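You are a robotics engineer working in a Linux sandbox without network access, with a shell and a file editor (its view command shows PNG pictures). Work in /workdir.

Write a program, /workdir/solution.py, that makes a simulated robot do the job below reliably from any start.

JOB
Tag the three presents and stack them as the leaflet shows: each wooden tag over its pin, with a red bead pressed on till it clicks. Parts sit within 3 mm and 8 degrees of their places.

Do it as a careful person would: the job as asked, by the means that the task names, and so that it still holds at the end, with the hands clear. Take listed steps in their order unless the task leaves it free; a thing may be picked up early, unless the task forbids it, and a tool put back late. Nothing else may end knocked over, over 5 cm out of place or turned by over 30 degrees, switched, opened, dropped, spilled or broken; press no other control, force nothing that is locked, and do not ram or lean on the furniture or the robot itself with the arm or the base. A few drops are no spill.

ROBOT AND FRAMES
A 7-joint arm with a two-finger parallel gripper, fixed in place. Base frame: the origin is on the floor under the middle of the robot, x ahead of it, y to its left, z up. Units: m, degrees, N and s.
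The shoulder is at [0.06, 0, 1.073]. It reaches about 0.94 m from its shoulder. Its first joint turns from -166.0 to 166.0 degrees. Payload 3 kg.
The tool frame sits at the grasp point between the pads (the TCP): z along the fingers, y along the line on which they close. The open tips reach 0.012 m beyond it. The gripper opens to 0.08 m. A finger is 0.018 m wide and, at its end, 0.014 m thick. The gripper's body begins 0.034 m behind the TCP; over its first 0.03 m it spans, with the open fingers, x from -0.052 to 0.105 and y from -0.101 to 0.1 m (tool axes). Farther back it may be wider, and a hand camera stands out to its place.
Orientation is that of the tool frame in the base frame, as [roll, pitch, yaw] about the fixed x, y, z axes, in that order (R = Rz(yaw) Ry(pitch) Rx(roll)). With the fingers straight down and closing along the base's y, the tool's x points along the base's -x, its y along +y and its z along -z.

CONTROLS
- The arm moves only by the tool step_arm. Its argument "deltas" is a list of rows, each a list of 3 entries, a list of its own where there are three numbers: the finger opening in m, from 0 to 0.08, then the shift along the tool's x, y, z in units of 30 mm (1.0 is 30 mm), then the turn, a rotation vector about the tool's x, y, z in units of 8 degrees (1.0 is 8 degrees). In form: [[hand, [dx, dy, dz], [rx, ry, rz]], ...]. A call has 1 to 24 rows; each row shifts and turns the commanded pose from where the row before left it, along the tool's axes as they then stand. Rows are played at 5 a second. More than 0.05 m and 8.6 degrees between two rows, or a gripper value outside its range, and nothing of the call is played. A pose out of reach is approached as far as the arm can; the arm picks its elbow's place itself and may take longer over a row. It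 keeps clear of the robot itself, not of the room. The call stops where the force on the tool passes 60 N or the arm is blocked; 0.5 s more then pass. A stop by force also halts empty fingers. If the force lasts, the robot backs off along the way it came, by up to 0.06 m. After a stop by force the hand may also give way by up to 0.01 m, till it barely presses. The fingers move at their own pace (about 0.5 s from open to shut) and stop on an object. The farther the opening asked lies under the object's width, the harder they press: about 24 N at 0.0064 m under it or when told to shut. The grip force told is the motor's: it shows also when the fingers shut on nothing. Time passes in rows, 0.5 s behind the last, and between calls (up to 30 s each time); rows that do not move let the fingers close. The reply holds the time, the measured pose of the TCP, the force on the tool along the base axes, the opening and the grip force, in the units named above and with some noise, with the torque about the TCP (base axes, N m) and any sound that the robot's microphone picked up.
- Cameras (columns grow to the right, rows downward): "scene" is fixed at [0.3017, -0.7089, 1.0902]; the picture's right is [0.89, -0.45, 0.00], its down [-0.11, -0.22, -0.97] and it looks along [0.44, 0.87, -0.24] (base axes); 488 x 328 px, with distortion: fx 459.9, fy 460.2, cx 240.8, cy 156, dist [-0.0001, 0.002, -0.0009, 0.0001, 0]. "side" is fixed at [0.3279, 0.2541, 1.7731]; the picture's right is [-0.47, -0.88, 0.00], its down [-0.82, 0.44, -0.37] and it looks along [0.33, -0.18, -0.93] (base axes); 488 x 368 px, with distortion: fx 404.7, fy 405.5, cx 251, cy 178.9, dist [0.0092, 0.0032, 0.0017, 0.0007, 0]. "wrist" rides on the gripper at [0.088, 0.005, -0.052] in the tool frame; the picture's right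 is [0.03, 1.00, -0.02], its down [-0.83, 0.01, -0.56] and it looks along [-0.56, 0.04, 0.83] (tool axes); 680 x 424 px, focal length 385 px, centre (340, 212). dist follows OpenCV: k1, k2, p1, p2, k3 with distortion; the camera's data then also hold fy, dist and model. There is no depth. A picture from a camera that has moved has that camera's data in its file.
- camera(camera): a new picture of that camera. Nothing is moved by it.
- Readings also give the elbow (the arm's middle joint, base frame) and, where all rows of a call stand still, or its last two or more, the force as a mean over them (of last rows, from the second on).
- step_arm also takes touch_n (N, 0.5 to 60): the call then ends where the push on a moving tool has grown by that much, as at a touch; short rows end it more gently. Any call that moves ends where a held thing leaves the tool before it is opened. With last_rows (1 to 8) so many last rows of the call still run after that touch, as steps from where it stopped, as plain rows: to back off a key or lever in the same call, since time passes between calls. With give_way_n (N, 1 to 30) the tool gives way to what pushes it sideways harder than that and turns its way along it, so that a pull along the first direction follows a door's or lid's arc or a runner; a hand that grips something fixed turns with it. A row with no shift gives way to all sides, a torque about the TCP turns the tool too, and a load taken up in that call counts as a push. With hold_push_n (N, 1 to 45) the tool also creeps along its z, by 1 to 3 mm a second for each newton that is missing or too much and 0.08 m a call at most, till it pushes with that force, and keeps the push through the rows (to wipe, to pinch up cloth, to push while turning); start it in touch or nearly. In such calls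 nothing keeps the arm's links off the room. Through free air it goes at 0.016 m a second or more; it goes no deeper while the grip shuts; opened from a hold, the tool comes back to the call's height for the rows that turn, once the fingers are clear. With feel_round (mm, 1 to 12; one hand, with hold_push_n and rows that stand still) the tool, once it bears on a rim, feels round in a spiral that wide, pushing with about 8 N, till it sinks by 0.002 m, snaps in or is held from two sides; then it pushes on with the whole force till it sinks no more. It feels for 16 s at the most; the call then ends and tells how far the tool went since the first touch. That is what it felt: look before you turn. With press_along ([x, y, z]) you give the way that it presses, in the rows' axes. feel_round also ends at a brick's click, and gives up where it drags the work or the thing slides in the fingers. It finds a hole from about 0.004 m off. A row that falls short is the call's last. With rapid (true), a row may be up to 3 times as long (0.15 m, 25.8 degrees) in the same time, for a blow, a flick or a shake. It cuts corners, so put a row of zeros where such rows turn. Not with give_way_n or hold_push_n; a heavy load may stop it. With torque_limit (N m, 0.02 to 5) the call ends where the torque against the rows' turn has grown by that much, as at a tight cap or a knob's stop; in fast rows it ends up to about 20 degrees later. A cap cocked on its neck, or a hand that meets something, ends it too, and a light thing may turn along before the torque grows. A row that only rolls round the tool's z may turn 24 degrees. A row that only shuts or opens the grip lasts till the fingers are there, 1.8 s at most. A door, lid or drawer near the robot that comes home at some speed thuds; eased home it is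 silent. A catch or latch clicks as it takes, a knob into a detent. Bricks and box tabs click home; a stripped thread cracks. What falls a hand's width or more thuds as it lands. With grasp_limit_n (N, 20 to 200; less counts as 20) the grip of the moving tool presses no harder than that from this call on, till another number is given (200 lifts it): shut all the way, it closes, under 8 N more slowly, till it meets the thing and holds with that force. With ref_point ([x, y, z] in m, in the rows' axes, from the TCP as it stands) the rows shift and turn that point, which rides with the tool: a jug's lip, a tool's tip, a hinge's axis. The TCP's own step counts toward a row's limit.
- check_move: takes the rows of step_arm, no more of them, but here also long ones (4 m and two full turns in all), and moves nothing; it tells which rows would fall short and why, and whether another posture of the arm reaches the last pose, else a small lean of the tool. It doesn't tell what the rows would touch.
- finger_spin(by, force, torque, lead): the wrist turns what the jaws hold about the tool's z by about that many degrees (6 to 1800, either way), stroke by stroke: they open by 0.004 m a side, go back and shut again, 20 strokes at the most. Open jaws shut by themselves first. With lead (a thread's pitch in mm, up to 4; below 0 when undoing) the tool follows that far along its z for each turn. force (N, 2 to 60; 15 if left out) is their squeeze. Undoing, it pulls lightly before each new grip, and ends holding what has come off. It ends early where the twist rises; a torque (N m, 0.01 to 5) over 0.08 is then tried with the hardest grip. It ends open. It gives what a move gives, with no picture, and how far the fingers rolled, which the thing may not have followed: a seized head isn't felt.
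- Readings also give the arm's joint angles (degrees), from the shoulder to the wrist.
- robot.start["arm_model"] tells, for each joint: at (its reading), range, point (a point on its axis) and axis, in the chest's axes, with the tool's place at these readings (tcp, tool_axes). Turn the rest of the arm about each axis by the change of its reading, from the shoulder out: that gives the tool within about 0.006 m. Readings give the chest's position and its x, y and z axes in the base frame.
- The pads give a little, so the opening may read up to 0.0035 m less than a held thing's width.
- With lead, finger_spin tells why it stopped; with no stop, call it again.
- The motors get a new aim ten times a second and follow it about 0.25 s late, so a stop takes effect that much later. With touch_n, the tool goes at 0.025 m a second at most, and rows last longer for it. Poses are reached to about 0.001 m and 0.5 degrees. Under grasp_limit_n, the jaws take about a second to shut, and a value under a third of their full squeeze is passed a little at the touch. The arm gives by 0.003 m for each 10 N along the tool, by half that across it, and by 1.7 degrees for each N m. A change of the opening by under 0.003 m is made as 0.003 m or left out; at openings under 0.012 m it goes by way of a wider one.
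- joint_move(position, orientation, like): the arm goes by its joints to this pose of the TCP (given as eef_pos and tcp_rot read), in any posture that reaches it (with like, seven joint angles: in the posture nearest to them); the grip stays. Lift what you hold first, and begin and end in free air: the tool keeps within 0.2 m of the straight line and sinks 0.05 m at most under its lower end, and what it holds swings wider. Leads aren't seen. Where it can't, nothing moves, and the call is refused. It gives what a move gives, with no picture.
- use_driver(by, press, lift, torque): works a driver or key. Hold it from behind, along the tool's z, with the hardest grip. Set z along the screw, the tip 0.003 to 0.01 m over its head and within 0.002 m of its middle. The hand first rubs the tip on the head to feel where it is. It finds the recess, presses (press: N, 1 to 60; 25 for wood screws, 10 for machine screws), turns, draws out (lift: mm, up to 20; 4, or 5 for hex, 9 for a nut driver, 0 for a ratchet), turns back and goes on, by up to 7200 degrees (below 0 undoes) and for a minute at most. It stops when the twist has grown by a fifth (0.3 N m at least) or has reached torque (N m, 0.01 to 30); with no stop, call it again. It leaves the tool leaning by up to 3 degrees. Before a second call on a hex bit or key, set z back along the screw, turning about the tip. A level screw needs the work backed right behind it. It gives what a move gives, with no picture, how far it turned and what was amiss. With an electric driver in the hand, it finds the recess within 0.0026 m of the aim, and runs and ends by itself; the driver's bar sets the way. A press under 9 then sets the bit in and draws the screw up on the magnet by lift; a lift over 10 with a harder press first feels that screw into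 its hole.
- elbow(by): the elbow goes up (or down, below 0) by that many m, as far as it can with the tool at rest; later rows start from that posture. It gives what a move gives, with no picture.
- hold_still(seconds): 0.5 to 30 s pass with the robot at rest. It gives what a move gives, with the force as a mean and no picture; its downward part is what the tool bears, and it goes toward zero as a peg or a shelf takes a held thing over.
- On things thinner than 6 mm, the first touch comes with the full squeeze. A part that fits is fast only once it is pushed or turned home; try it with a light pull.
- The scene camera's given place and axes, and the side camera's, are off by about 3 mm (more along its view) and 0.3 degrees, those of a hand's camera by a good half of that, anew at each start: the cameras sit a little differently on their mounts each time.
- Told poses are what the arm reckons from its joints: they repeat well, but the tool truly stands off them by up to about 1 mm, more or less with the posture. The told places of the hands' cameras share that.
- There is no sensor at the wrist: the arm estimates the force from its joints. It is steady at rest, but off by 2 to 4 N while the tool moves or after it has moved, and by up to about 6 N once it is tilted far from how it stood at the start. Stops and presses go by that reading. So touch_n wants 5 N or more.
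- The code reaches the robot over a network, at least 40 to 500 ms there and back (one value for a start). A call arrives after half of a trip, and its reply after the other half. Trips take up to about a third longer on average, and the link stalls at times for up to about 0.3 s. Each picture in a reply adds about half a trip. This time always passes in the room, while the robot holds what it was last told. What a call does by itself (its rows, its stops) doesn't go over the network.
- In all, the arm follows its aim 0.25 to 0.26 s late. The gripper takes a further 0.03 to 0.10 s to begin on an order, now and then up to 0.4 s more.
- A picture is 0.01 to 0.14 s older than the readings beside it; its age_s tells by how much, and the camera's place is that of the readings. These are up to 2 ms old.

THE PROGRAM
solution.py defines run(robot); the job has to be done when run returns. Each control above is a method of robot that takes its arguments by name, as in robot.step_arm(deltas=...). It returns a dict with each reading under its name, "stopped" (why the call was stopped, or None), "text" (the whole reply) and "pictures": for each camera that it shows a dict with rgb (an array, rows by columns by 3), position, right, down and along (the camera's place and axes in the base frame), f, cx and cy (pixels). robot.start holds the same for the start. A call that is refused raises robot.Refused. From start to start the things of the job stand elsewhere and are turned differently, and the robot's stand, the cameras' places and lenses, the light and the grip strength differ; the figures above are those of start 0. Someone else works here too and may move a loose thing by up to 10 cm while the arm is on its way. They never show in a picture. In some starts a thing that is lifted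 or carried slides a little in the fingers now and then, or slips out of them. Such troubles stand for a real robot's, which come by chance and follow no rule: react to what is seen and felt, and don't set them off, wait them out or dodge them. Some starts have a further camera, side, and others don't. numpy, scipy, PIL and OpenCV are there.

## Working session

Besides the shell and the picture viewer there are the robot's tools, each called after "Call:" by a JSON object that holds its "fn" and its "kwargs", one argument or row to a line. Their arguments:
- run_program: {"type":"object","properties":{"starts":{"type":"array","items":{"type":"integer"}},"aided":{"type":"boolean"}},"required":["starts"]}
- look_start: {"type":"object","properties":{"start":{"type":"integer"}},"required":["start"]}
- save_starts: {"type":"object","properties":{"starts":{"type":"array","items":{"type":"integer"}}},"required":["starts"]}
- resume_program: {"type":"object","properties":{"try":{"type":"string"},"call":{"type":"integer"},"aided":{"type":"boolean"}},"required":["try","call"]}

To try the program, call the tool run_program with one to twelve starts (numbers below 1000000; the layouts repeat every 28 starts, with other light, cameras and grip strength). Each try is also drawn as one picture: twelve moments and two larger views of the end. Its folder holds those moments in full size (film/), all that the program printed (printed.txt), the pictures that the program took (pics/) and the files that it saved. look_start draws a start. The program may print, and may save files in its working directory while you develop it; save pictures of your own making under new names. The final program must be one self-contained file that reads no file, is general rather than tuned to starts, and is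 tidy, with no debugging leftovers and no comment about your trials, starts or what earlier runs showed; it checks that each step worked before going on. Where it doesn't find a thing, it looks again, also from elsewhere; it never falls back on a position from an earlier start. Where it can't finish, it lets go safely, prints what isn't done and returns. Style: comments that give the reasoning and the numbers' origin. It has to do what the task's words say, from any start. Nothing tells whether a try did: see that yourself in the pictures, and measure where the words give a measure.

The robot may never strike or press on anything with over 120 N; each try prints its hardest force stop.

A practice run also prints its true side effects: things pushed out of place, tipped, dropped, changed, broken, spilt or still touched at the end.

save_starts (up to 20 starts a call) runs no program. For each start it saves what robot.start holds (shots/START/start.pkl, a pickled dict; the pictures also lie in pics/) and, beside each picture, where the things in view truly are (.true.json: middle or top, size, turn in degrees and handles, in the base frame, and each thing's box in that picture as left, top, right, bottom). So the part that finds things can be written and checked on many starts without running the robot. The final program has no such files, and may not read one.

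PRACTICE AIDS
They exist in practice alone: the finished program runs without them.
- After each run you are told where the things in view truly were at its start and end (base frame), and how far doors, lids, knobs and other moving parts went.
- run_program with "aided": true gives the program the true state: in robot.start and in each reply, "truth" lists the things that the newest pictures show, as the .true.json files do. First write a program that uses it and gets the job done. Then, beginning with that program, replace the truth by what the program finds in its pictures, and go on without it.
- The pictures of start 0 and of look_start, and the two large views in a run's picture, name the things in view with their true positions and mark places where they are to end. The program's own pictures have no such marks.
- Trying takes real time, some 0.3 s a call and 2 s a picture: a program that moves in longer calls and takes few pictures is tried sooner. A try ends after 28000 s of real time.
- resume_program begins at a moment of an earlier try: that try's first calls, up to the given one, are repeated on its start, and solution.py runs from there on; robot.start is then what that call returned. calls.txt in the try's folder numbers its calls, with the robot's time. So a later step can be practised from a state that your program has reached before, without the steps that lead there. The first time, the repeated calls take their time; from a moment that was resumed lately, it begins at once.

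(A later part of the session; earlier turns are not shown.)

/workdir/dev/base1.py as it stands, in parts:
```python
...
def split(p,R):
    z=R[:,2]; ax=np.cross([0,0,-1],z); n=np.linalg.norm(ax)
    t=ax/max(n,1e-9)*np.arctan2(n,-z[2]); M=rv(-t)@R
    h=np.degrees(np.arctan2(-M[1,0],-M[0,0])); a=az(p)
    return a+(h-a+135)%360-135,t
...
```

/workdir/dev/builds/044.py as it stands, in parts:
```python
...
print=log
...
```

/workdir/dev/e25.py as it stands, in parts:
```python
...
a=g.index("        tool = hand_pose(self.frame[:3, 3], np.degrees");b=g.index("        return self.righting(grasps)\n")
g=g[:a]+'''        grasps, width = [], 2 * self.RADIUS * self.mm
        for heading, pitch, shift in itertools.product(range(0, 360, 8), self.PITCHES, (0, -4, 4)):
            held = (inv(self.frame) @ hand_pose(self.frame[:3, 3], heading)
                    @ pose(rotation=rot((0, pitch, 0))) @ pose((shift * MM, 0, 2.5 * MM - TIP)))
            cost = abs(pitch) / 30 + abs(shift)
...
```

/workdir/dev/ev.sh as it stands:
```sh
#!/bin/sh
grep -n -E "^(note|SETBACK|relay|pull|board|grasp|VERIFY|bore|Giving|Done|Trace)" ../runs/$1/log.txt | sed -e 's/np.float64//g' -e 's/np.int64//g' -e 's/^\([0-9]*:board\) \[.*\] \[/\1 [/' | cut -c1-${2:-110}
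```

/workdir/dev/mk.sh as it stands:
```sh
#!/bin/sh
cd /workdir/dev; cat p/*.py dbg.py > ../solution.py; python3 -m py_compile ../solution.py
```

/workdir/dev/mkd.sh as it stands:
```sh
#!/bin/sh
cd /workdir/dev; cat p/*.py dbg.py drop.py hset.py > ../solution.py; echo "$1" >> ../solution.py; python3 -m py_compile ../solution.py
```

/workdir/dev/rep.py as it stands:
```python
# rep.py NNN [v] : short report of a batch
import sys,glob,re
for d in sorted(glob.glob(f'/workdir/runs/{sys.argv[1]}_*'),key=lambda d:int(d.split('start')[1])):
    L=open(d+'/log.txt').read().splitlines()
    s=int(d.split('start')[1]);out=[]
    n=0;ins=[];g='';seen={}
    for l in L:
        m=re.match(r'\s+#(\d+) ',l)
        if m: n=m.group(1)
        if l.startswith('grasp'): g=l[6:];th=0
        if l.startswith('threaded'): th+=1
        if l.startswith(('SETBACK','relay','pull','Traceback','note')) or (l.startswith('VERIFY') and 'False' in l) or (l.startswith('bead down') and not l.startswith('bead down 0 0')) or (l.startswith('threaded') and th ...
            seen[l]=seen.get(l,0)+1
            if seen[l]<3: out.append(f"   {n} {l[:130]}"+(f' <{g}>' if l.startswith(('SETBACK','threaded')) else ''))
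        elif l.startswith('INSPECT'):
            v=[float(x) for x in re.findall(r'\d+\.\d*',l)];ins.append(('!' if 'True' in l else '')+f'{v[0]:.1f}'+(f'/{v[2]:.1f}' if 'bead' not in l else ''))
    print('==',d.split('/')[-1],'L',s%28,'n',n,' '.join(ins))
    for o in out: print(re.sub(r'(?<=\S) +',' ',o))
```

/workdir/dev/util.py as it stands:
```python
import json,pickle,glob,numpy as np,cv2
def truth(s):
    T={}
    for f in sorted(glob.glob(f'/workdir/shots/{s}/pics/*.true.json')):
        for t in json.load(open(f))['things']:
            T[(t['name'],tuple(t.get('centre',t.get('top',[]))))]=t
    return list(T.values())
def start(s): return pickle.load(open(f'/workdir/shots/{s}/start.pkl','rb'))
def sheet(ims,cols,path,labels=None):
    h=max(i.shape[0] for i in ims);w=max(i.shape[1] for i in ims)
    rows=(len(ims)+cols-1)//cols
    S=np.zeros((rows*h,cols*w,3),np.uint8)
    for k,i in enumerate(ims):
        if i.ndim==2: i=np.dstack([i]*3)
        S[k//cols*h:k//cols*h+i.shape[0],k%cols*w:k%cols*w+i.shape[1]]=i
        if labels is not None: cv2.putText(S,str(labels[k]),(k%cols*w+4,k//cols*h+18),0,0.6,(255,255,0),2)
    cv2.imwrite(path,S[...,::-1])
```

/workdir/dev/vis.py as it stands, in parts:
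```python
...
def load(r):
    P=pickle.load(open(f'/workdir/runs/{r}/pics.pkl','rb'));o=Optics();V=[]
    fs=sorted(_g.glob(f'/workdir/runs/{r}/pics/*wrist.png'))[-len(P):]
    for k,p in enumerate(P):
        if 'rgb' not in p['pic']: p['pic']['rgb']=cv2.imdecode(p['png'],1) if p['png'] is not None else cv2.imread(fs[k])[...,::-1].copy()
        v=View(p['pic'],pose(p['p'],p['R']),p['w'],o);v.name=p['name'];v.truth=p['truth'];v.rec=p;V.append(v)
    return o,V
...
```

Call:
{"fn": "run_program", "kwargs": {
  "starts": [234,235,236,237,238,239,240,241,242,243,244,245]
}}

```text
start 234: the program ran to its end; ended at 750 s after 386 calls; force stops 0; side effects: none; picture: runs/046_start234/film.png
truly, at the start (base frame, m): big brown present middle [0.476, 0.52, 0.78], turned -105.0 degrees; slim green present middle [0.248, 0.655, 0.78], turned 166.0 degrees; starry present middle [0.25, 0.786, 0.78], turned -40.0 degrees; reindeer tag middle [0.723, 0.293, 0.761], turned -75.0 degrees; nutcracker tag middle [0.671, 0.354, 0.761], turned 151.0 degrees; candy cane tag middle [0.624, 0.407, 0.761], turned -82.0 degrees; red bead middle [0.642, 0.227, 0.759], turned 35.0 degrees; red bead middle [0.497, 0.302, 0.759], turned -10.0 degrees; red bead middle [0.621, 0.173, 0.759], turned 159.0 degrees; tagging board middle [0.462, 0.5, 0.751], turned -49.0 degrees
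truly, at the end (base frame, m): big brown present middle [0.485, 0.531, 0.78], turned -103.0 degrees; slim green present middle [0.483, 0.528, 0.824], turned -103.0 degrees; starry present middle [0.465, 0.445, 0.824], turned -103.0 degrees; reindeer tag middle [0.506, 0.603, 0.797], turned -104.0 degrees; nutcracker tag middle [0.486, 0.527, 0.842], turned -103.0 degrees; candy cane tag middle [0.655, 0.409, 0.753], turned -70.0 degrees; red bead middle [0.659, 0.243, 0.759], turned 38.0 degrees; red bead middle [0.555, 0.328, 0.76], turned -28.0 degrees; red bead middle [0.639, 0.189, 0.759], turned 162.0 degrees; tagging board middle [0.482, 0.527, 0.751], turned -46.0 degrees; tagging leaflet middle [0.707, 0.671, 0.875], turned -52.0 degrees; brass candle cup middle [0.897, 0.199, 0.768], turned -49.0 degrees; brass candle cup middle [0.953, 0.248, 0.768], turned -49.0 degrees; beeswax candle middle [0.998, 0.365, 0.797], turned -49.0 degrees; beeswax candle middle [1.033, 0.323, 0.797], turned -49.0 degrees; brass candle cup middle [0.955, 0.131, 0.768], turned -49.0 degrees
Trying again: the nutcracker tag slipped out of the fingers.
Trying again: the candy cane tag slipped out of the fingers.
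Trying again: the candy cane tag can't be gripped where it lies.
Trying again: the candy cane tag can't be gripped where it lies.
Trying again: the candy cane tag can't be gripped where it lies.
Trying again: the candy cane tag can't be gripped where it lies.
Trying again: the candy cane tag can't be gripped where it lies.
Trying again: the candy cane tag can't be gripped where it lies.
Trying again: the candy cane tag can't be gripped where it lies.
Trying again: the candy cane tag can't be gripped where it lies.
Trying again: the candy cane tag can't be gripped where it lies.
Trying again: the candy cane tag can't be gripped where it lies.
Trying again: the candy cane tag can't be gripped where it lies.
Giving up: the candy cane tag can't be gripped where it lies.
Not done: the candy cane tag on the starry present.
Not done: the red bead on the brown present.
Not done: the red bead on the green present.
Not done: the red bead on the starry present.

start 235: the program ran to its end; ended at 432 s after 277 calls; force stops 0; side effects: none; picture: runs/046_start235/film.png
truly, at the start (base frame, m): big brown present middle [0.43, 0.615, 0.777], turned -37.0 degrees; slim green present middle [0.264, 0.568, 0.777], turned 45.0 degrees; starry present middle [0.153, 0.77, 0.777], turned -103.0 degrees; reindeer tag middle [0.709, 0.455, 0.759], turned 132.0 degrees; nutcracker tag middle [0.638, 0.494, 0.759], turned -19.0 degrees; candy cane tag middle [0.577, 0.534, 0.759], turned 169.0 degrees; red bead middle [0.617, 0.425, 0.758], turned 10.0 degrees; red bead middle [0.652, 0.429, 0.758], turned -31.0 degrees; red bead middle [0.554, 0.457, 0.758], turned -154.0 degrees; tagging board middle [0.412, 0.58, 0.75], turned -34.0 degrees
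truly, at the end (base frame, m): big brown present middle [0.388, 0.661, 0.777], turned -34.0 degrees; slim green present middle [0.391, 0.659, 0.819], turned -35.0 degrees; starry present middle [0.457, 0.613, 0.819], turned -34.0 degrees; reindeer tag middle [0.33, 0.705, 0.793], turned -35.0 degrees; nutcracker tag middle [0.393, 0.663, 0.835], turned -35.0 degrees; candy cane tag middle [0.459, 0.616, 0.835], turned -34.0 degrees; red bead middle [0.414, 0.693, 0.845], turned 56.0 degrees; red bead middle [0.476, 0.642, 0.845], turned 15.0 degrees; red bead middle [0.337, 0.716, 0.803], turned -139.0 degrees; tagging board middle [0.412, 0.58, 0.75], turned -34.0 degrees; tagging leaflet middle [0.563, 0.877, 0.874], turned -31.0 degrees
Done: the presents are stacked and tagged, and all three beads have clicked.

start 236: the program ran to its end; ended at 336 s after 227 calls; force stops 0; side effects: none; picture: runs/046_start236/film.png
truly, at the start (base frame, m): big brown present middle [0.519, 0.48, 0.774], turned 46.0 degrees; slim green present middle [0.47, 0.66, 0.774], turned -2.0 degrees; starry present middle [0.35, 0.737, 0.774], turned 80.0 degrees; reindeer tag middle [0.775, 0.232, 0.756], turned 126.0 degrees; nutcracker tag middle [0.725, 0.3, 0.756], turned 112.0 degrees; candy cane tag middle [0.674, 0.352, 0.756], turned 128.0 degrees; red bead middle [0.722, 0.16, 0.755], turned 98.0 degrees; red bead middle [0.668, 0.185, 0.755], turned 139.0 degrees; red bead middle [0.562, 0.222, 0.755], turned -100.0 degrees; tagging board middle [0.532, 0.449, 0.747], turned -52.0 degrees
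truly, at the end (base frame, m): big brown present middle [0.519, 0.48, 0.774], turned 46.0 degrees; slim green present middle [0.521, 0.482, 0.817], turned 46.0 degrees; starry present middle [0.579, 0.541, 0.817], turned 46.0 degrees; reindeer tag middle [0.465, 0.431, 0.791], turned 45.0 degrees; nutcracker tag middle [0.518, 0.484, 0.834], turned 45.0 degrees; candy cane tag middle [0.576, 0.544, 0.834], turned 45.0 degrees; red bead middle [0.554, 0.566, 0.844], turned 111.0 degrees; red bead middle [0.491, 0.511, 0.844], turned 161.0 degrees; red bead middle [0.455, 0.439, 0.801], turned 162.0 degrees; tagging board middle [0.532, 0.449, 0.747], turned -52.0 degrees; tagging leaflet middle [0.766, 0.684, 0.871], turned -37.0 degrees
Done: the presents are stacked and tagged, and all three beads have clicked.

start 237: the program ran to its end; ended at 469 s after 256 calls; force stops 0; side effects: none; picture: runs/046_start237/film.png
truly, at the start (base frame, m): big brown present middle [0.439, 0.526, 0.769], turned -52.0 degrees; slim green present middle [0.242, 0.726, 0.769], turned -9.0 degrees; starry present middle [0.324, 0.647, 0.769], turned -47.0 degrees; reindeer tag middle [0.728, 0.323, 0.751], turned 130.0 degrees; nutcracker tag middle [0.667, 0.386, 0.751], turned 171.0 degrees; candy cane tag middle [0.612, 0.429, 0.751], turned -61.0 degrees; red bead middle [0.656, 0.211, 0.749], turned -132.0 degrees; red bead middle [0.505, 0.299, 0.749], turned -31.0 degrees; red bead middle [0.678, 0.288, 0.749], turned 98.0 degrees; tagging board middle [0.444, 0.499, 0.741], turned -42.0 degrees
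truly, at the end (base frame, m): big brown present middle [0.439, 0.525, 0.769], turned -52.0 degrees; slim green present middle [0.441, 0.522, 0.813], turned -53.0 degrees; starry present middle [0.492, 0.455, 0.813], turned -52.0 degrees; reindeer tag middle [0.397, 0.587, 0.787], turned -52.0 degrees; nutcracker tag middle [0.444, 0.525, 0.83], turned -53.0 degrees; candy cane tag middle [0.494, 0.458, 0.83], turned -52.0 degrees; red bead middle [0.475, 0.548, 0.84], turned -93.0 degrees; red bead middle [0.407, 0.596, 0.797], turned 65.0 degrees; red bead middle [0.521, 0.478, 0.84], turned 105.0 degrees; tagging board middle [0.444, 0.498, 0.741], turned -42.0 degrees; tagging leaflet middle [0.66, 0.721, 0.865], turned -45.0 degrees
Trying again: the green present isn't where it was.
Done: the presents are stacked and tagged, and all three beads have clicked.

start 238: the program ran to its end; ended at 488 s after 289 calls; force stops 0; side effects: none; picture: runs/046_start238/film.png
truly, at the start (base frame, m): big brown present middle [0.308, 0.618, 0.785], turned -118.0 degrees; slim green present middle [0.145, 0.757, 0.785], turned 172.0 degrees; starry present middle [0.038, 0.786, 0.785], turned 147.0 degrees; reindeer tag middle [0.63, 0.513, 0.766], turned 155.0 degrees; nutcracker tag middle [0.554, 0.555, 0.766], turned 171.0 degrees; candy cane tag middle [0.482, 0.594, 0.766], turned 137.0 degrees; red bead middle [0.557, 0.407, 0.765], turned 137.0 degrees; red bead middle [0.473, 0.433, 0.765], turned 145.0 degrees; red bead middle [0.457, 0.506, 0.765], turned 60.0 degrees
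truly, at the end (base frame, m): big brown present middle [0.308, 0.618, 0.785], turned -118.0 degrees; slim green present middle [0.307, 0.615, 0.829], turned -118.0 degrees; starry present middle [0.267, 0.541, 0.829], turned -118.0 degrees; reindeer tag middle [0.347, 0.683, 0.802], turned -118.0 degrees; nutcracker tag middle [0.31, 0.614, 0.847], turned -118.0 degrees; candy cane tag middle [0.271, 0.539, 0.847], turned -118.0 degrees; red bead middle [0.299, 0.524, 0.857], turned -120.0 degrees; red bead middle [0.36, 0.678, 0.813], turned -142.0 degrees; red bead middle [0.345, 0.595, 0.857], turned 74.0 degrees; tagging board middle [0.31, 0.633, 0.756], turned -32.0 degrees; tagging leaflet middle [0.368, 0.956, 0.881], turned -29.0 degrees
Trying again: the starry present isn't where it was.
Trying again: the starry present slipped out of the fingers.
Done: the presents are stacked and tagged, and all three beads have clicked.

start 239: the program ran to its end; ended at 479 s after 291 calls; force stops 0; side effects: none; picture: runs/046_start239/film.png
truly, at the start (base frame, m): big brown present middle [0.516, 0.485, 0.777], turned -98.0 degrees; slim green present middle [0.492, 0.759, 0.777], turned -151.0 degrees; starry present middle [0.285, 0.746, 0.777], turned 45.0 degrees; reindeer tag middle [0.819, 0.273, 0.758], turned -56.0 degrees; nutcracker tag middle [0.758, 0.342, 0.758], turned -65.0 degrees; candy cane tag middle [0.72, 0.398, 0.758], turned -52.0 degrees; red bead middle [0.749, 0.194, 0.757], turned -46.0 degrees; red bead middle [0.659, 0.322, 0.757], turned 168.0 degrees; red bead middle [0.581, 0.328, 0.757], turned -144.0 degrees
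truly, at the end (base frame, m): big brown present middle [0.516, 0.485, 0.777], turned -98.0 degrees; slim green present middle [0.516, 0.48, 0.822], turned -99.0 degrees; starry present middle [0.504, 0.396, 0.822], turned -98.0 degrees; reindeer tag middle [0.531, 0.56, 0.795], turned -98.0 degrees; nutcracker tag middle [0.521, 0.48, 0.839], turned -99.0 degrees; candy cane tag middle [0.508, 0.396, 0.839], turned -99.0 degrees; red bead middle [0.541, 0.391, 0.85], turned -17.0 degrees; red bead middle [0.56, 0.474, 0.85], turned -165.0 degrees; red bead middle [0.545, 0.56, 0.805], turned 93.0 degrees; tagging board middle [0.562, 0.5, 0.748], turned -52.0 degrees; tagging leaflet middle [0.751, 0.746, 0.872], turned -50.0 degrees
Trying again: the green present isn't seen in the fingers.
Done: the presents are stacked and tagged, and all three beads have clicked.

start 240: the program ran to its end; ended at 629 s after 382 calls; force stops 0; side effects: none; picture: runs/046_start240/film.png
truly, at the start (base frame, m): big brown present middle [0.539, 0.458, 0.773], turned 31.0 degrees; slim green present middle [0.347, 0.68, 0.773], turned -61.0 degrees; starry present middle [0.32, 0.764, 0.773], turned -68.0 degrees; reindeer tag middle [0.76, 0.263, 0.754], turned 132.0 degrees; nutcracker tag middle [0.71, 0.33, 0.754], turned -61.0 degrees; candy cane tag middle [0.663, 0.388, 0.754], turned 111.0 degrees; red bead middle [0.633, 0.159, 0.753], turned 43.0 degrees; red bead middle [0.661, 0.197, 0.753], turned -46.0 degrees; red bead middle [0.715, 0.207, 0.753], turned -151.0 degrees
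truly, at the end (base frame, m): big brown present middle [0.453, 0.541, 0.773], turned 0.0 degrees; slim green present middle [0.457, 0.541, 0.817], turned 0.0 degrees; starry present middle [0.541, 0.54, 0.817], turned 0.0 degrees; reindeer tag middle [0.379, 0.546, 0.79], turned 0.0 degrees; nutcracker tag middle [0.457, 0.545, 0.834], turned 0.0 degrees; candy cane tag middle [0.541, 0.544, 0.834], turned 0.0 degrees; red bead middle [0.541, 0.577, 0.844], turned 166.0 degrees; red bead middle [0.377, 0.559, 0.8], turned 108.0 degrees; red bead middle [0.457, 0.584, 0.844], turned -118.0 degrees; tagging board middle [0.515, 0.489, 0.744], turned -54.0 degrees; tagging leaflet middle [0.73, 0.73, 0.869], turned -61.0 degrees
Trying again: the starry present slipped out of the fingers.
Done: the presents are stacked and tagged, and all three beads have clicked.

start 241: the program ran to its end; ended at 598 s after 377 calls; force stops 0; side effects: none; picture: runs/046_start241/film.png
truly, at the start (base frame, m): big brown present middle [0.625, 0.547, 0.769], turned -139.0 degrees; slim green present middle [0.505, 0.747, 0.769], turned -136.0 degrees; starry present middle [0.381, 0.73, 0.769], turned -102.0 degrees; reindeer tag middle [0.827, 0.308, 0.751], turned -48.0 degrees; nutcracker tag middle [0.779, 0.365, 0.751], turned -25.0 degrees; candy cane tag middle [0.733, 0.42, 0.751], turned 132.0 degrees; red bead middle [0.725, 0.216, 0.749], turned -57.0 degrees; red bead middle [0.804, 0.253, 0.749], turned 50.0 degrees; red bead middle [0.703, 0.174, 0.749], turned 20.0 degrees
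truly, at the end (base frame, m): big brown present middle [0.557, 0.497, 0.769], turned -140.0 degrees; slim green present middle [0.554, 0.494, 0.811], turned -141.0 degrees; starry present middle [0.493, 0.441, 0.811], turned -141.0 degrees; reindeer tag middle [0.614, 0.54, 0.785], turned -140.0 degrees; nutcracker tag middle [0.556, 0.491, 0.828], turned -141.0 degrees; candy cane tag middle [0.495, 0.438, 0.828], turned -141.0 degrees; red bead middle [0.624, 0.531, 0.795], turned -43.0 degrees; red bead middle [0.58, 0.462, 0.837], turned 63.0 degrees; red bead middle [0.515, 0.414, 0.837], turned 119.0 degrees; tagging board middle [0.586, 0.515, 0.741], turned -51.0 degrees; tagging leaflet middle [0.809, 0.708, 0.866], turned -47.0 degrees
Trying again: the green present isn't where it was.
Trying again: the candy cane tag slipped out of the fingers.
Done: the presents are stacked and tagged, and all three beads have clicked.

start 242: the program ran to its end; ended at 707 s after 388 calls; force stops 0; side effects: none; picture: runs/046_start242/film.png
truly, at the start (base frame, m): big brown present middle [0.471, 0.478, 0.777], turned 38.0 degrees; slim green present middle [0.383, 0.708, 0.777], turned -63.0 degrees; starry present middle [0.254, 0.732, 0.777], turned -84.0 degrees; reindeer tag middle [0.721, 0.324, 0.759], turned -61.0 degrees; nutcracker tag middle [0.654, 0.383, 0.759], turned -66.0 degrees; candy cane tag middle [0.606, 0.433, 0.759], turned 131.0 degrees; red bead middle [0.623, 0.218, 0.758], turned -32.0 degrees; red bead middle [0.502, 0.314, 0.758], turned 80.0 degrees; red bead middle [0.655, 0.282, 0.758], turned -58.0 degrees
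truly, at the end (base frame, m): big brown present middle [0.375, 0.544, 0.777], turned 4.0 degrees; slim green present middle [0.379, 0.543, 0.819], turned 4.0 degrees; starry present middle [0.46, 0.549, 0.819], turned 4.0 degrees; reindeer tag middle [0.303, 0.544, 0.794], turned 3.0 degrees; nutcracker tag middle [0.378, 0.547, 0.836], turned 4.0 degrees; candy cane tag middle [0.459, 0.553, 0.836], turned 4.0 degrees; red bead middle [0.457, 0.584, 0.846], turned 0.0 degrees; red bead middle [0.301, 0.556, 0.804], turned 141.0 degrees; red bead middle [0.376, 0.584, 0.846], turned -27.0 degrees; tagging board middle [0.454, 0.51, 0.75], turned -46.0 degrees; tagging leaflet middle [0.661, 0.729, 0.874], turned -49.0 degrees
Done: the presents are stacked and tagged, and all three beads have clicked.

start 243: the program ran to its end; ended at 588 s after 367 calls; force stops 0; side effects: none; picture: runs/046_start243/film.png
truly, at the start (base frame, m): big brown present middle [0.524, 0.443, 0.783], turned 46.0 degrees; slim green present middle [0.444, 0.691, 0.783], turned 72.0 degrees; starry present middle [0.401, 0.569, 0.783], turned 147.0 degrees; reindeer tag middle [0.824, 0.273, 0.765], turned -45.0 degrees; nutcracker tag middle [0.776, 0.333, 0.765], turned -58.0 degrees; candy cane tag middle [0.725, 0.38, 0.765], turned 129.0 degrees; red bead middle [0.677, 0.193, 0.764], turned -89.0 degrees; red bead middle [0.669, 0.26, 0.764], turned -117.0 degrees; red bead middle [0.716, 0.269, 0.764], turned 48.0 degrees; tagging board middle [0.575, 0.468, 0.756], turned -48.0 degrees
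truly, at the end (base frame, m): big brown present middle [0.538, 0.449, 0.783], turned 47.0 degrees; slim green present middle [0.541, 0.451, 0.825], turned 47.0 degrees; starry present middle [0.595, 0.51, 0.825], turned 48.0 degrees; reindeer tag middle [0.488, 0.399, 0.8], turned 47.0 degrees; nutcracker tag middle [0.538, 0.454, 0.841], turned 47.0 degrees; candy cane tag middle [0.592, 0.513, 0.841], turned 48.0 degrees; red bead middle [0.57, 0.533, 0.851], turned 163.0 degrees; red bead middle [0.477, 0.408, 0.809], turned -82.0 degrees; red bead middle [0.511, 0.478, 0.851], turned 69.0 degrees; tagging board middle [0.575, 0.469, 0.756], turned -48.0 degrees; tagging leaflet middle [0.789, 0.672, 0.881], turned -57.0 degrees
Trying again: the starry present slipped out of the fingers.
Trying again: the starry present isn't where it was.
Trying again: the candy cane tag slipped out of the fingers.
Trying again: the candy cane tag slipped out of the fingers.
Done: the presents are stacked and tagged, and all three beads have clicked.

start 244: the program ran to its end; ended at 563 s after 354 calls; force stops 0; side effects: none; picture: runs/046_start244/film.png
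truly, at the start (base frame, m): big brown present middle [0.643, 0.505, 0.779], turned -83.0 degrees; slim green present middle [0.437, 0.816, 0.776], turned -135.0 degrees; starry present middle [0.396, 0.682, 0.779], turned 91.0 degrees; reindeer tag middle [0.823, 0.229, 0.761], turned -44.0 degrees; nutcracker tag middle [0.774, 0.298, 0.761], turned -39.0 degrees; candy cane tag middle [0.731, 0.347, 0.761], turned -48.0 degrees; red bead middle [0.734, 0.121, 0.759], turned -41.0 degrees; red bead middle [0.74, 0.151, 0.759], turned -12.0 degrees; red bead middle [0.672, 0.207, 0.759], turned -20.0 degrees
truly, at the end (base frame, m): big brown present middle [0.563, 0.429, 0.779], turned -57.0 degrees; slim green present middle [0.565, 0.426, 0.821], turned -57.0 degrees; starry present middle [0.609, 0.358, 0.821], turned -57.0 degrees; reindeer tag middle [0.526, 0.492, 0.795], turned -57.0 degrees; nutcracker tag middle [0.568, 0.428, 0.838], turned -57.0 degrees; candy cane tag middle [0.612, 0.36, 0.838], turned -57.0 degrees; red bead middle [0.6, 0.448, 0.847], turned 119.0 degrees; red bead middle [0.638, 0.377, 0.847], turned 90.0 degrees; red bead middle [0.537, 0.5, 0.805], turned -8.0 degrees; tagging board middle [0.591, 0.452, 0.751], turned -54.0 degrees; tagging leaflet middle [0.887, 0.567, 0.876], turned -59.0 degrees
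Done: the presents are stacked and tagged, and all three beads have clicked.

start 245: the program ran to its end; ended at 525 s after 340 calls; force stops 0; side effects: none; picture: runs/046_start245/film.png
truly, at the start (base frame, m): big brown present middle [0.452, 0.558, 0.777], turned 171.0 degrees; slim green present middle [0.211, 0.64, 0.777], turned 130.0 degrees; starry present middle [0.202, 0.843, 0.774], turned 73.0 degrees; reindeer tag middle [0.748, 0.424, 0.759], turned 137.0 degrees; nutcracker tag middle [0.683, 0.462, 0.759], turned 135.0 degrees; candy cane tag middle [0.633, 0.505, 0.759], turned 133.0 degrees; red bead middle [0.636, 0.354, 0.758], turned 95.0 degrees; red bead middle [0.728, 0.275, 0.75], turned 120.0 degrees; red bead middle [0.676, 0.264, 0.758], turned 43.0 degrees
truly, at the end (base frame, m): big brown present middle [0.452, 0.558, 0.777], turned 170.0 degrees; slim green present middle [0.449, 0.557, 0.819], turned 171.0 degrees; starry present middle [0.371, 0.573, 0.819], turned 170.0 degrees; reindeer tag middle [0.521, 0.542, 0.794], turned 170.0 degrees; nutcracker tag middle [0.449, 0.554, 0.835], turned 171.0 degrees; candy cane tag middle [0.37, 0.568, 0.835], turned 170.0 degrees; red bead middle [0.52, 0.529, 0.803], turned 50.0 degrees; red bead middle [0.365, 0.539, 0.845], turned -105.0 degrees; red bead middle [0.443, 0.517, 0.845], turned 148.0 degrees; tagging board middle [0.467, 0.559, 0.75], turned -37.0 degrees; tagging leaflet middle [0.595, 0.847, 0.875], turned -39.0 degrees
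Trying again: the starry present slipped out of the fingers.
Trying again: the starry present slipped out of the fingers.
Done: the presents are stacked and tagged, and all three beads have clicked.
```

```bash
cd /workdir/dev; head -5 ../runs/046_start234/calls.txt | cut -c1-250; for d in ../runs/035_* ../runs/021_*; do echo -n "$(basename $d): "; grep -c slipped $d/printed.txt | tr '\n' ' '; done; echo; grep -n -i "left the tool" ../runs/046_*/calls.txt | cut -c1-200 | head -20
```

```text
1 3.1 s step_arm
2 3.3 s camera
3 7.7 s step_arm
4 9.0 s elbow
5 9.2 s camera
035_start222: 0 035_start223: 0 035_start224: 2 035_start225: 0 035_start226: 0 035_start227: 0 035_start228: 0 035_start229: 0 035_start230: 1 035_start231: 0 035_start232: 1 035_start233: 2 021_start200: 1 021_start201: 0 021_start202: 0 021_start203: 1 021_start204: 0 021_start205: 0 021_start206: 0 021_start207: 0 021_start208: 0 021_start209: 0 021_start210: 0 021_start211: 0 
```

View /workdir/runs/046_start234/film.png

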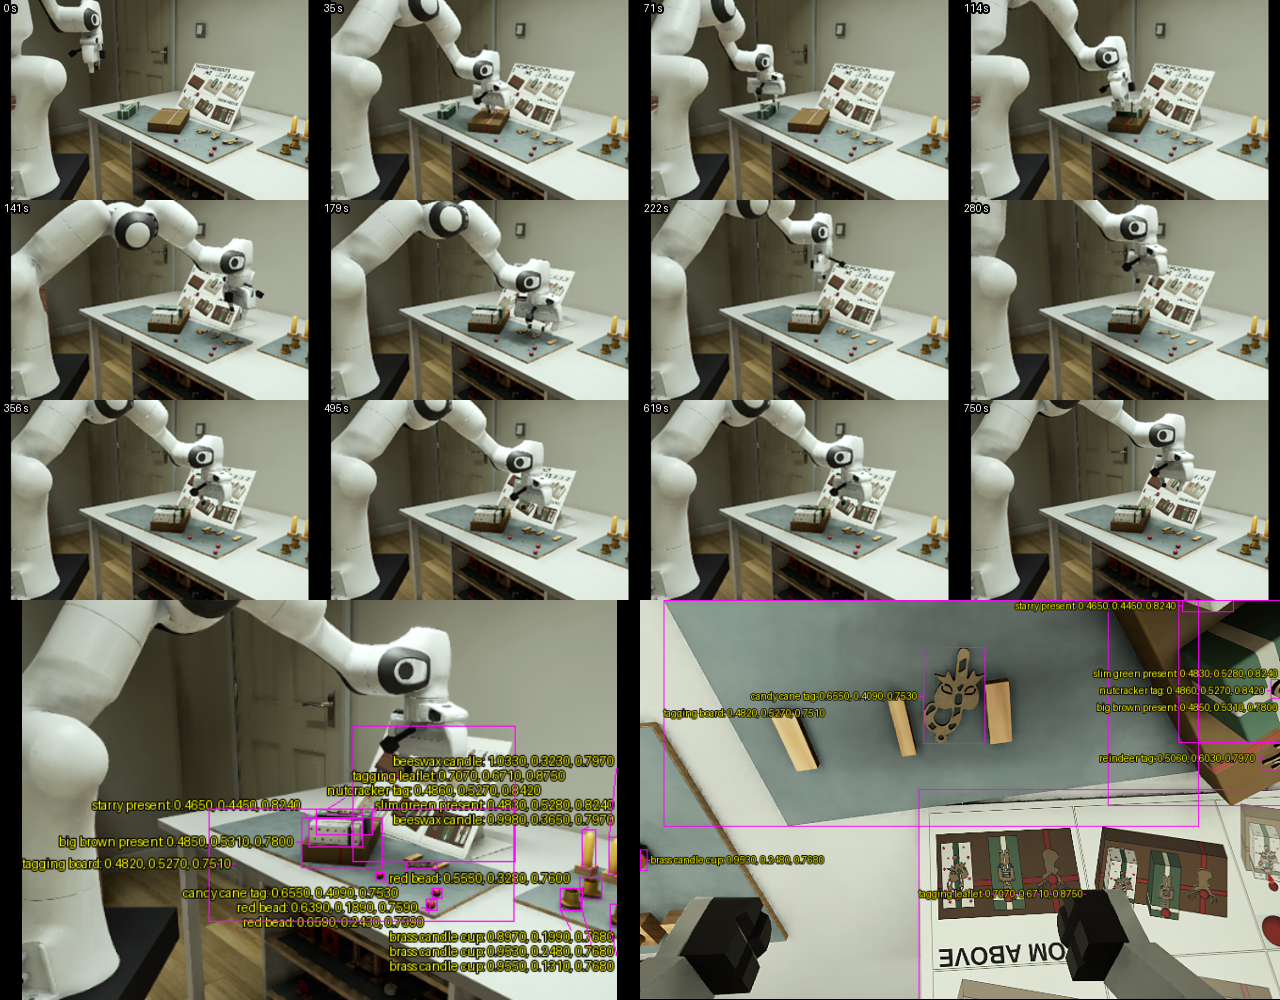

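```bash
cd /workdir/dev; cp -r p old/p046; ./mk.sh; cp ../solution.py builds/047.py
```

```text
(no output)
```

Call:
{"fn": "run_program", "kwargs": {
  "starts": [234,243,245,239],
  "aided": true
}}

```text
start 234: the program ran to its end; ended at 379 s after 234 calls; force stops 0; side effects: none; picture: runs/047_start234/film.png
truly, at the start (base frame, m): big brown present middle [0.476, 0.52, 0.78], turned -105.0 degrees; slim green present middle [0.248, 0.655, 0.78], turned 166.0 degrees; starry present middle [0.25, 0.786, 0.78], turned -40.0 degrees; reindeer tag middle [0.723, 0.293, 0.761], turned -75.0 degrees; nutcracker tag middle [0.671, 0.354, 0.761], turned 151.0 degrees; candy cane tag middle [0.624, 0.407, 0.761], turned -82.0 degrees; red bead middle [0.642, 0.227, 0.759], turned 35.0 degrees; red bead middle [0.497, 0.302, 0.759], turned -10.0 degrees; red bead middle [0.621, 0.173, 0.759], turned 159.0 degrees; tagging board middle [0.462, 0.5, 0.751], turned -49.0 degrees
truly, at the end (base frame, m): big brown present middle [0.476, 0.518, 0.78], turned -105.0 degrees; slim green present middle [0.476, 0.515, 0.824], turned -105.0 degrees; starry present middle [0.454, 0.432, 0.824], turned -105.0 degrees; reindeer tag middle [0.5, 0.59, 0.797], turned -105.0 degrees; nutcracker tag middle [0.48, 0.515, 0.842], turned -105.0 degrees; candy cane tag middle [0.458, 0.431, 0.842], turned -105.0 degrees; red bead middle [0.489, 0.423, 0.852], turned 109.0 degrees; red bead middle [0.513, 0.588, 0.807], turned 5.0 degrees; red bead middle [0.518, 0.504, 0.852], turned 174.0 degrees; tagging board middle [0.462, 0.499, 0.751], turned -49.0 degrees; tagging leaflet middle [0.702, 0.661, 0.875], turned -55.0 degrees
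Done: the presents are stacked and tagged, and all three beads have clicked.
t 378.9 calls 234 pics 60 cpu 40

start 243: the program ran to its end; ended at 446 s after 291 calls; force stops 0; side effects: none; picture: runs/047_start243/film.png
truly, at the start (base frame, m): big brown present middle [0.524, 0.443, 0.783], turned 46.0 degrees; slim green present middle [0.444, 0.691, 0.783], turned 72.0 degrees; starry present middle [0.401, 0.569, 0.783], turned 147.0 degrees; reindeer tag middle [0.824, 0.273, 0.765], turned -45.0 degrees; nutcracker tag middle [0.776, 0.333, 0.765], turned -58.0 degrees; candy cane tag middle [0.725, 0.38, 0.765], turned 129.0 degrees; red bead middle [0.677, 0.193, 0.764], turned -89.0 degrees; red bead middle [0.669, 0.26, 0.764], turned -117.0 degrees; red bead middle [0.716, 0.269, 0.764], turned 48.0 degrees; tagging board middle [0.575, 0.468, 0.756], turned -48.0 degrees
truly, at the end (base frame, m): big brown present middle [0.538, 0.447, 0.783], turned 47.0 degrees; slim green present middle [0.54, 0.449, 0.825], turned 47.0 degrees; starry present middle [0.595, 0.508, 0.825], turned 47.0 degrees; reindeer tag middle [0.486, 0.397, 0.8], turned 46.0 degrees; nutcracker tag middle [0.537, 0.451, 0.841], turned 47.0 degrees; candy cane tag middle [0.592, 0.51, 0.841], turned 47.0 degrees; red bead middle [0.57, 0.531, 0.851], turned 173.0 degrees; red bead middle [0.476, 0.406, 0.809], turned -126.0 degrees; red bead middle [0.51, 0.476, 0.851], turned 71.0 degrees; tagging board middle [0.575, 0.468, 0.756], turned -48.0 degrees; tagging leaflet middle [0.789, 0.672, 0.881], turned -57.0 degrees
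Trying again: the red bead isn't where it was.
Done: the presents are stacked and tagged, and all three beads have clicked.
t 446.4 calls 291 pics 71 cpu 43

start 245: the program ran to its end; ended at 384 s after 259 calls; force stops 0; side effects: none; picture: runs/047_start245/film.png
truly, at the start (base frame, m): big brown present middle [0.452, 0.558, 0.777], turned 171.0 degrees; slim green present middle [0.211, 0.64, 0.777], turned 130.0 degrees; starry present middle [0.202, 0.843, 0.774], turned 73.0 degrees; reindeer tag middle [0.748, 0.424, 0.759], turned 137.0 degrees; nutcracker tag middle [0.683, 0.462, 0.759], turned 135.0 degrees; candy cane tag middle [0.633, 0.505, 0.759], turned 133.0 degrees; red bead middle [0.636, 0.354, 0.758], turned 95.0 degrees; red bead middle [0.728, 0.275, 0.75], turned 120.0 degrees; red bead middle [0.676, 0.264, 0.758], turned 43.0 degrees
truly, at the end (base frame, m): big brown present middle [0.452, 0.558, 0.777], turned 171.0 degrees; slim green present middle [0.449, 0.557, 0.819], turned 171.0 degrees; starry present middle [0.37, 0.571, 0.819], turned 171.0 degrees; reindeer tag middle [0.521, 0.542, 0.794], turned 170.0 degrees; nutcracker tag middle [0.448, 0.553, 0.835], turned 171.0 degrees; candy cane tag middle [0.37, 0.567, 0.835], turned 170.0 degrees; red bead middle [0.52, 0.53, 0.803], turned 50.0 degrees; red bead middle [0.442, 0.517, 0.845], turned -105.0 degrees; red bead middle [0.365, 0.537, 0.845], turned 148.0 degrees; tagging board middle [0.467, 0.559, 0.75], turned -37.0 degrees; tagging leaflet middle [0.595, 0.847, 0.875], turned -39.0 degrees
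Done: the presents are stacked and tagged, and all three beads have clicked.
t 384.0 calls 259 pics 61 cpu 35

start 239: the program ran to its end; ended at 463 s after 282 calls; force stops 0; side effects: none; picture: runs/047_start239/film.png
truly, at the start (base frame, m): big brown present middle [0.516, 0.485, 0.777], turned -98.0 degrees; slim green present middle [0.492, 0.759, 0.777], turned -151.0 degrees; starry present middle [0.285, 0.746, 0.777], turned 45.0 degrees; reindeer tag middle [0.819, 0.273, 0.758], turned -56.0 degrees; nutcracker tag middle [0.758, 0.342, 0.758], turned -65.0 degrees; candy cane tag middle [0.72, 0.398, 0.758], turned -52.0 degrees; red bead middle [0.749, 0.194, 0.757], turned -46.0 degrees; red bead middle [0.659, 0.322, 0.757], turned 168.0 degrees; red bead middle [0.581, 0.328, 0.757], turned -144.0 degrees
truly, at the end (base frame, m): big brown present middle [0.516, 0.485, 0.777], turned -98.0 degrees; slim green present middle [0.517, 0.482, 0.822], turned -98.0 degrees; starry present middle [0.504, 0.397, 0.822], turned -98.0 degrees; reindeer tag middle [0.532, 0.561, 0.795], turned -98.0 degrees; nutcracker tag middle [0.521, 0.482, 0.839], turned -98.0 degrees; candy cane tag middle [0.508, 0.397, 0.839], turned -98.0 degrees; red bead middle [0.54, 0.392, 0.85], turned -15.0 degrees; red bead middle [0.56, 0.476, 0.85], turned -164.0 degrees; red bead middle [0.545, 0.56, 0.805], turned 92.0 degrees; tagging board middle [0.562, 0.5, 0.748], turned -52.0 degrees; tagging leaflet middle [0.751, 0.746, 0.872], turned -50.0 degrees
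Trying again: the green present isn't seen in the fingers.
Done: the presents are stacked and tagged, and all three beads have clicked.
t 462.9 calls 282 pics 66 cpu 40
```

```bash
cd /workdir/dev; python3 rep.py 047; ./ev.sh 047_start234 | head -50
```

```text
== 047_start234 L 10 n 234 1.1/0.1 1.4/0.1 0.5/0.1 0.1/0.2 0.6/0.1
   117 threaded [0.15 1.29 0.34] <nutcracker tag 0.5s y-40 sh0 L[0 0] tw31>
== 047_start239 L 15 n 282 0.7/0.1 0.7/0.3 0.6/0.0 0.1/0.1 0.9/0.4
   37 SETBACK the green present isn't seen in the fingers <green present 10.1s y40 sh0 L[-29 15] tw-122>
   38 note aside green present 0.0 [ 22.3 -24.09 0. ] 183.096
== 047_start243 L 19 n 291 0.6/0.1 0.4/0.3 0.4/0.4 0.8/0.3 0.3/0.1
   25 pull [14.49 3.88 0. ] 0.001 0
   174 SETBACK the red bead isn't where it was <red bead 0.1s y0 sh0 L[0 0] tw2>
   242 bead down 1.4 0 [-0. 0.15 8.6 ]
   246 bead down 1.4 180 [-0.01 0.06 1.9 ]
== 047_start245 L 21 n 259 1.3/0.0 0.8/0.3 0.4/0.0 0.2/0.3 0.2/0.2
   46 relay starry present 11.0p y37 sh0 L[ 17 -30] tw21 tilt 5.476
   53 note aside starry present 0.0 [34.23 8.04 -0. ] 23.151
33:board [459.5 499.4 751.4] yaw -48.9 tilt 0.0
61:grasp green present 0.3s y0 sh0 L[0 0] tw2
93:VERIFY green present True [0.32 0.   0.17]
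97:grasp starry present 2.0s y0 sh0 L[10  0] tw-27
132:VERIFY starry present True [0.69 0.   0.08]
142:grasp reindeer tag 3.5f y-41 sh0 L[0 0] tw170
181:VERIFY reindeer tag True [0.4  0.   0.14]
186:grasp nutcracker tag 0.5s y-40 sh0 L[0 0] tw31
253:VERIFY nutcracker tag True [0.16 0.   0.19]
257:grasp candy cane tag 2.6s y-12 sh0 L[-20   0] tw154
302:VERIFY candy cane tag True [0.47 0.   0.04]
314:grasp red bead 0.0s y0 sh0 L[0 0] tw55
359:VERIFY red bead True [  0.19   1.48 150.22]
374:grasp red bead 0.2s y0 sh0 L[0 0] tw58
422:VERIFY red bead True [  0.27   1.48 150.09]
434:grasp red bead 0.1s y0 sh0 L[0 0] tw-6
479:VERIFY red bead True [  0.66   1.48 150.18]
```

```bash
cd /workdir/dev; cat > pv.py <<'EOF'
# pv.py RUN [k1 k2 ...] : pictures of a clean run (list if none given)
import sys,glob,json,cv2,numpy as np
from util import sheet
d='/workdir/runs/'+sys.argv[1];fs=sorted(glob.glob(d+'/pics/*wrist.png'))
C=[l.split()[:2] for l in open(d+'/calls.txt') if 'camera' in l]
if len(sys.argv)==2:
    print(' | '.join(f"{k} #{C[k-1][0]} {np.int32(np.array(json.load(open(f[:-3]+'json'))['position'])*1e3).tolist()}" for k,f in enumerate(fs) if 0<k<=len(C) and k<72))
else:
    ks=[int(k) for k in sys.argv[2:]];z=1 if len(ks)<5 else .66 if len(ks)<13 else .5
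    sheet([cv2.resize(np.uint8(255*(cv2.imread(fs[k])[...,::-1]/255)**.7),None,fx=z,fy=z,interpolation=cv2.INTER_AREA) for k in ks],int(2/z+.05),'../v/a.png',ks)
EOF
python3 pv.py 046_start234; cat mkr.py res.py
```

```text
1 #2 [286, 265, 1169] | 2 #5 [374, 153, 1170] | 3 #7 [201, 319, 1170] | 4 #9 [368, 555, 976] | 5 #11 [465, 349, 1059] | 6 #14 [596, 555, 1009] | 7 #20 [257, 474, 1070] | 8 #23 [449, 196, 1071] | 9 #25 [611, 499, 1029] | 10 #27 [234, 545, 940] | 11 #30 [222, 574, 871] | 12 #35 [223, 574, 860] | 13 #38 [554, 489, 915] | 14 #45 [573, 503, 969] | 15 #47 [188, 696, 940] | 16 #50 [186, 718, 856] | 17 #55 [184, 717, 845] | 18 #59 [364, 462, 900] | 19 #66 [355, 448, 970] | 20 #70 [612, 499, 1030] | 21 #72 [825, 332, 929] | 22 #74 [778, 305, 854] | 23 #80 [779, 305, 843] | 24 #83 [553, 574, 878] | 25 #87 [555, 574, 861] | 26 #92 [597, 577, 949] | 27 #94 [627, 250, 930] | 28 #96 [624, 282, 851] | 29 #101 [625, 283, 841] | 30 #106 [473, 298, 1048] | 31 #108 [601, 294, 931] | 32 #111 [374, 152, 1170] | 33 #113 [202, 318, 1171] | 34 #116 [257, 475, 1070] | 35 #118 [449, 196, 1070] | 36 #120 [612, 499, 1031] | 37 #122 [644, 296, 931] | 38 #125 [619, 302, 868] | 39 #130 [620, 303, 858] | 40 #134 [573, 484, 935] | 41 #138 [573, 486, 922] | 42 #144 [577, 502, 998] | 43 #147 [729, 437, 927] | 44 #149 [742, 415, 821] | 45 #154 [742, 416, 811] | 46 #159 [463, 288, 1048] | 47 #161 [612, 289, 926] | 48 #164 [371, 152, 1168] | 49 #166 [202, 319, 1171] | 50 #168 [256, 473, 1070] | 51 #170 [449, 195, 1070] | 52 #172 [610, 500, 1029] | 53 #174 [549, 324, 926] | 54 #182 [373, 154, 1170] | 55 #184 [201, 318, 1170] | 56 #186 [267, 491, 1070] | 57 #188 [479, 225, 1071] | 58 #190 [572, 337, 920] | 59 #194 [374, 152, 1170] | 60 #196 [201, 320, 1169] | 61 #198 [265, 493, 1071] | 62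 #200 [480, 226, 1071] | 63 #202 [622, 515, 1030] | 64 #204 [499, 666, 1031] | 65 #207 [349, 546, 1031] | 66 #210 [572, 431, 985] | 67 #213 [543, 419, 915] | 68 #218 [544, 419, 905] | 69 #220 [545, 420, 915] | 70 #228 [563, 434, 968] | 71 #230 [621, 516, 1030]
# mkr.py "harness settings" run:pattern ... : resume at the 2nd picture after the last log line with pattern
import sys,pickle,base64,re,os
T=[]
for a in sys.argv[2:]:
    r,pat,n=a.split(':');L=open(f'../runs/{r}/log.txt').read().split('\n');P=pickle.load(open(f'../runs/{r}/pics.pkl','rb'))
    i=[i for i,l in enumerate(L) if pat in l][int(n)]
    m=[re.search(r'#(\d+) pic (\d+)',l) for l in L[:i] if ' pic ' in l][-1];k=int(m[2])
    p={x:P[k][x] for x in ('p','corr','board','mm','state')};T.append(p);print(r,'call',m[1])
os.system(f'./mkd.sh "{sys.argv[1]}"')
open('../solution.py','a').write(open('res.py').read()+f'STATE={base64.b64encode(pickle.dumps(T))!r}\n')

# practice: resume with the scene of an earlier try
def _survey(s):
    import base64
    T=pickle.loads(base64.b64decode(STATE))
    p=min(T,key=lambda p:norm(p['p']-s.arm.tool[:3,3]));S=s.scene
    s.arm.optics.correction=p['corr'];S.board.frame=s.home=p['board'];S.board.mm=p['mm']
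    for part,(f,pl) in zip(S.parts,p['state']): part.frame=f;part.placed=pl;part.mm=p['mm'];part.clicked=pl and isinstance(part,Bead)
    for b in S.beads:
        if not b.placed and all(t.placed for t in S.tags): b.tumbled=True;break
Job.survey=_survey
```

```bash
cd /workdir/dev; python3 pv.py 046_start234 44 45 47 53 57 58 63 67 68 69 70 71
```

```text
(no output)
```

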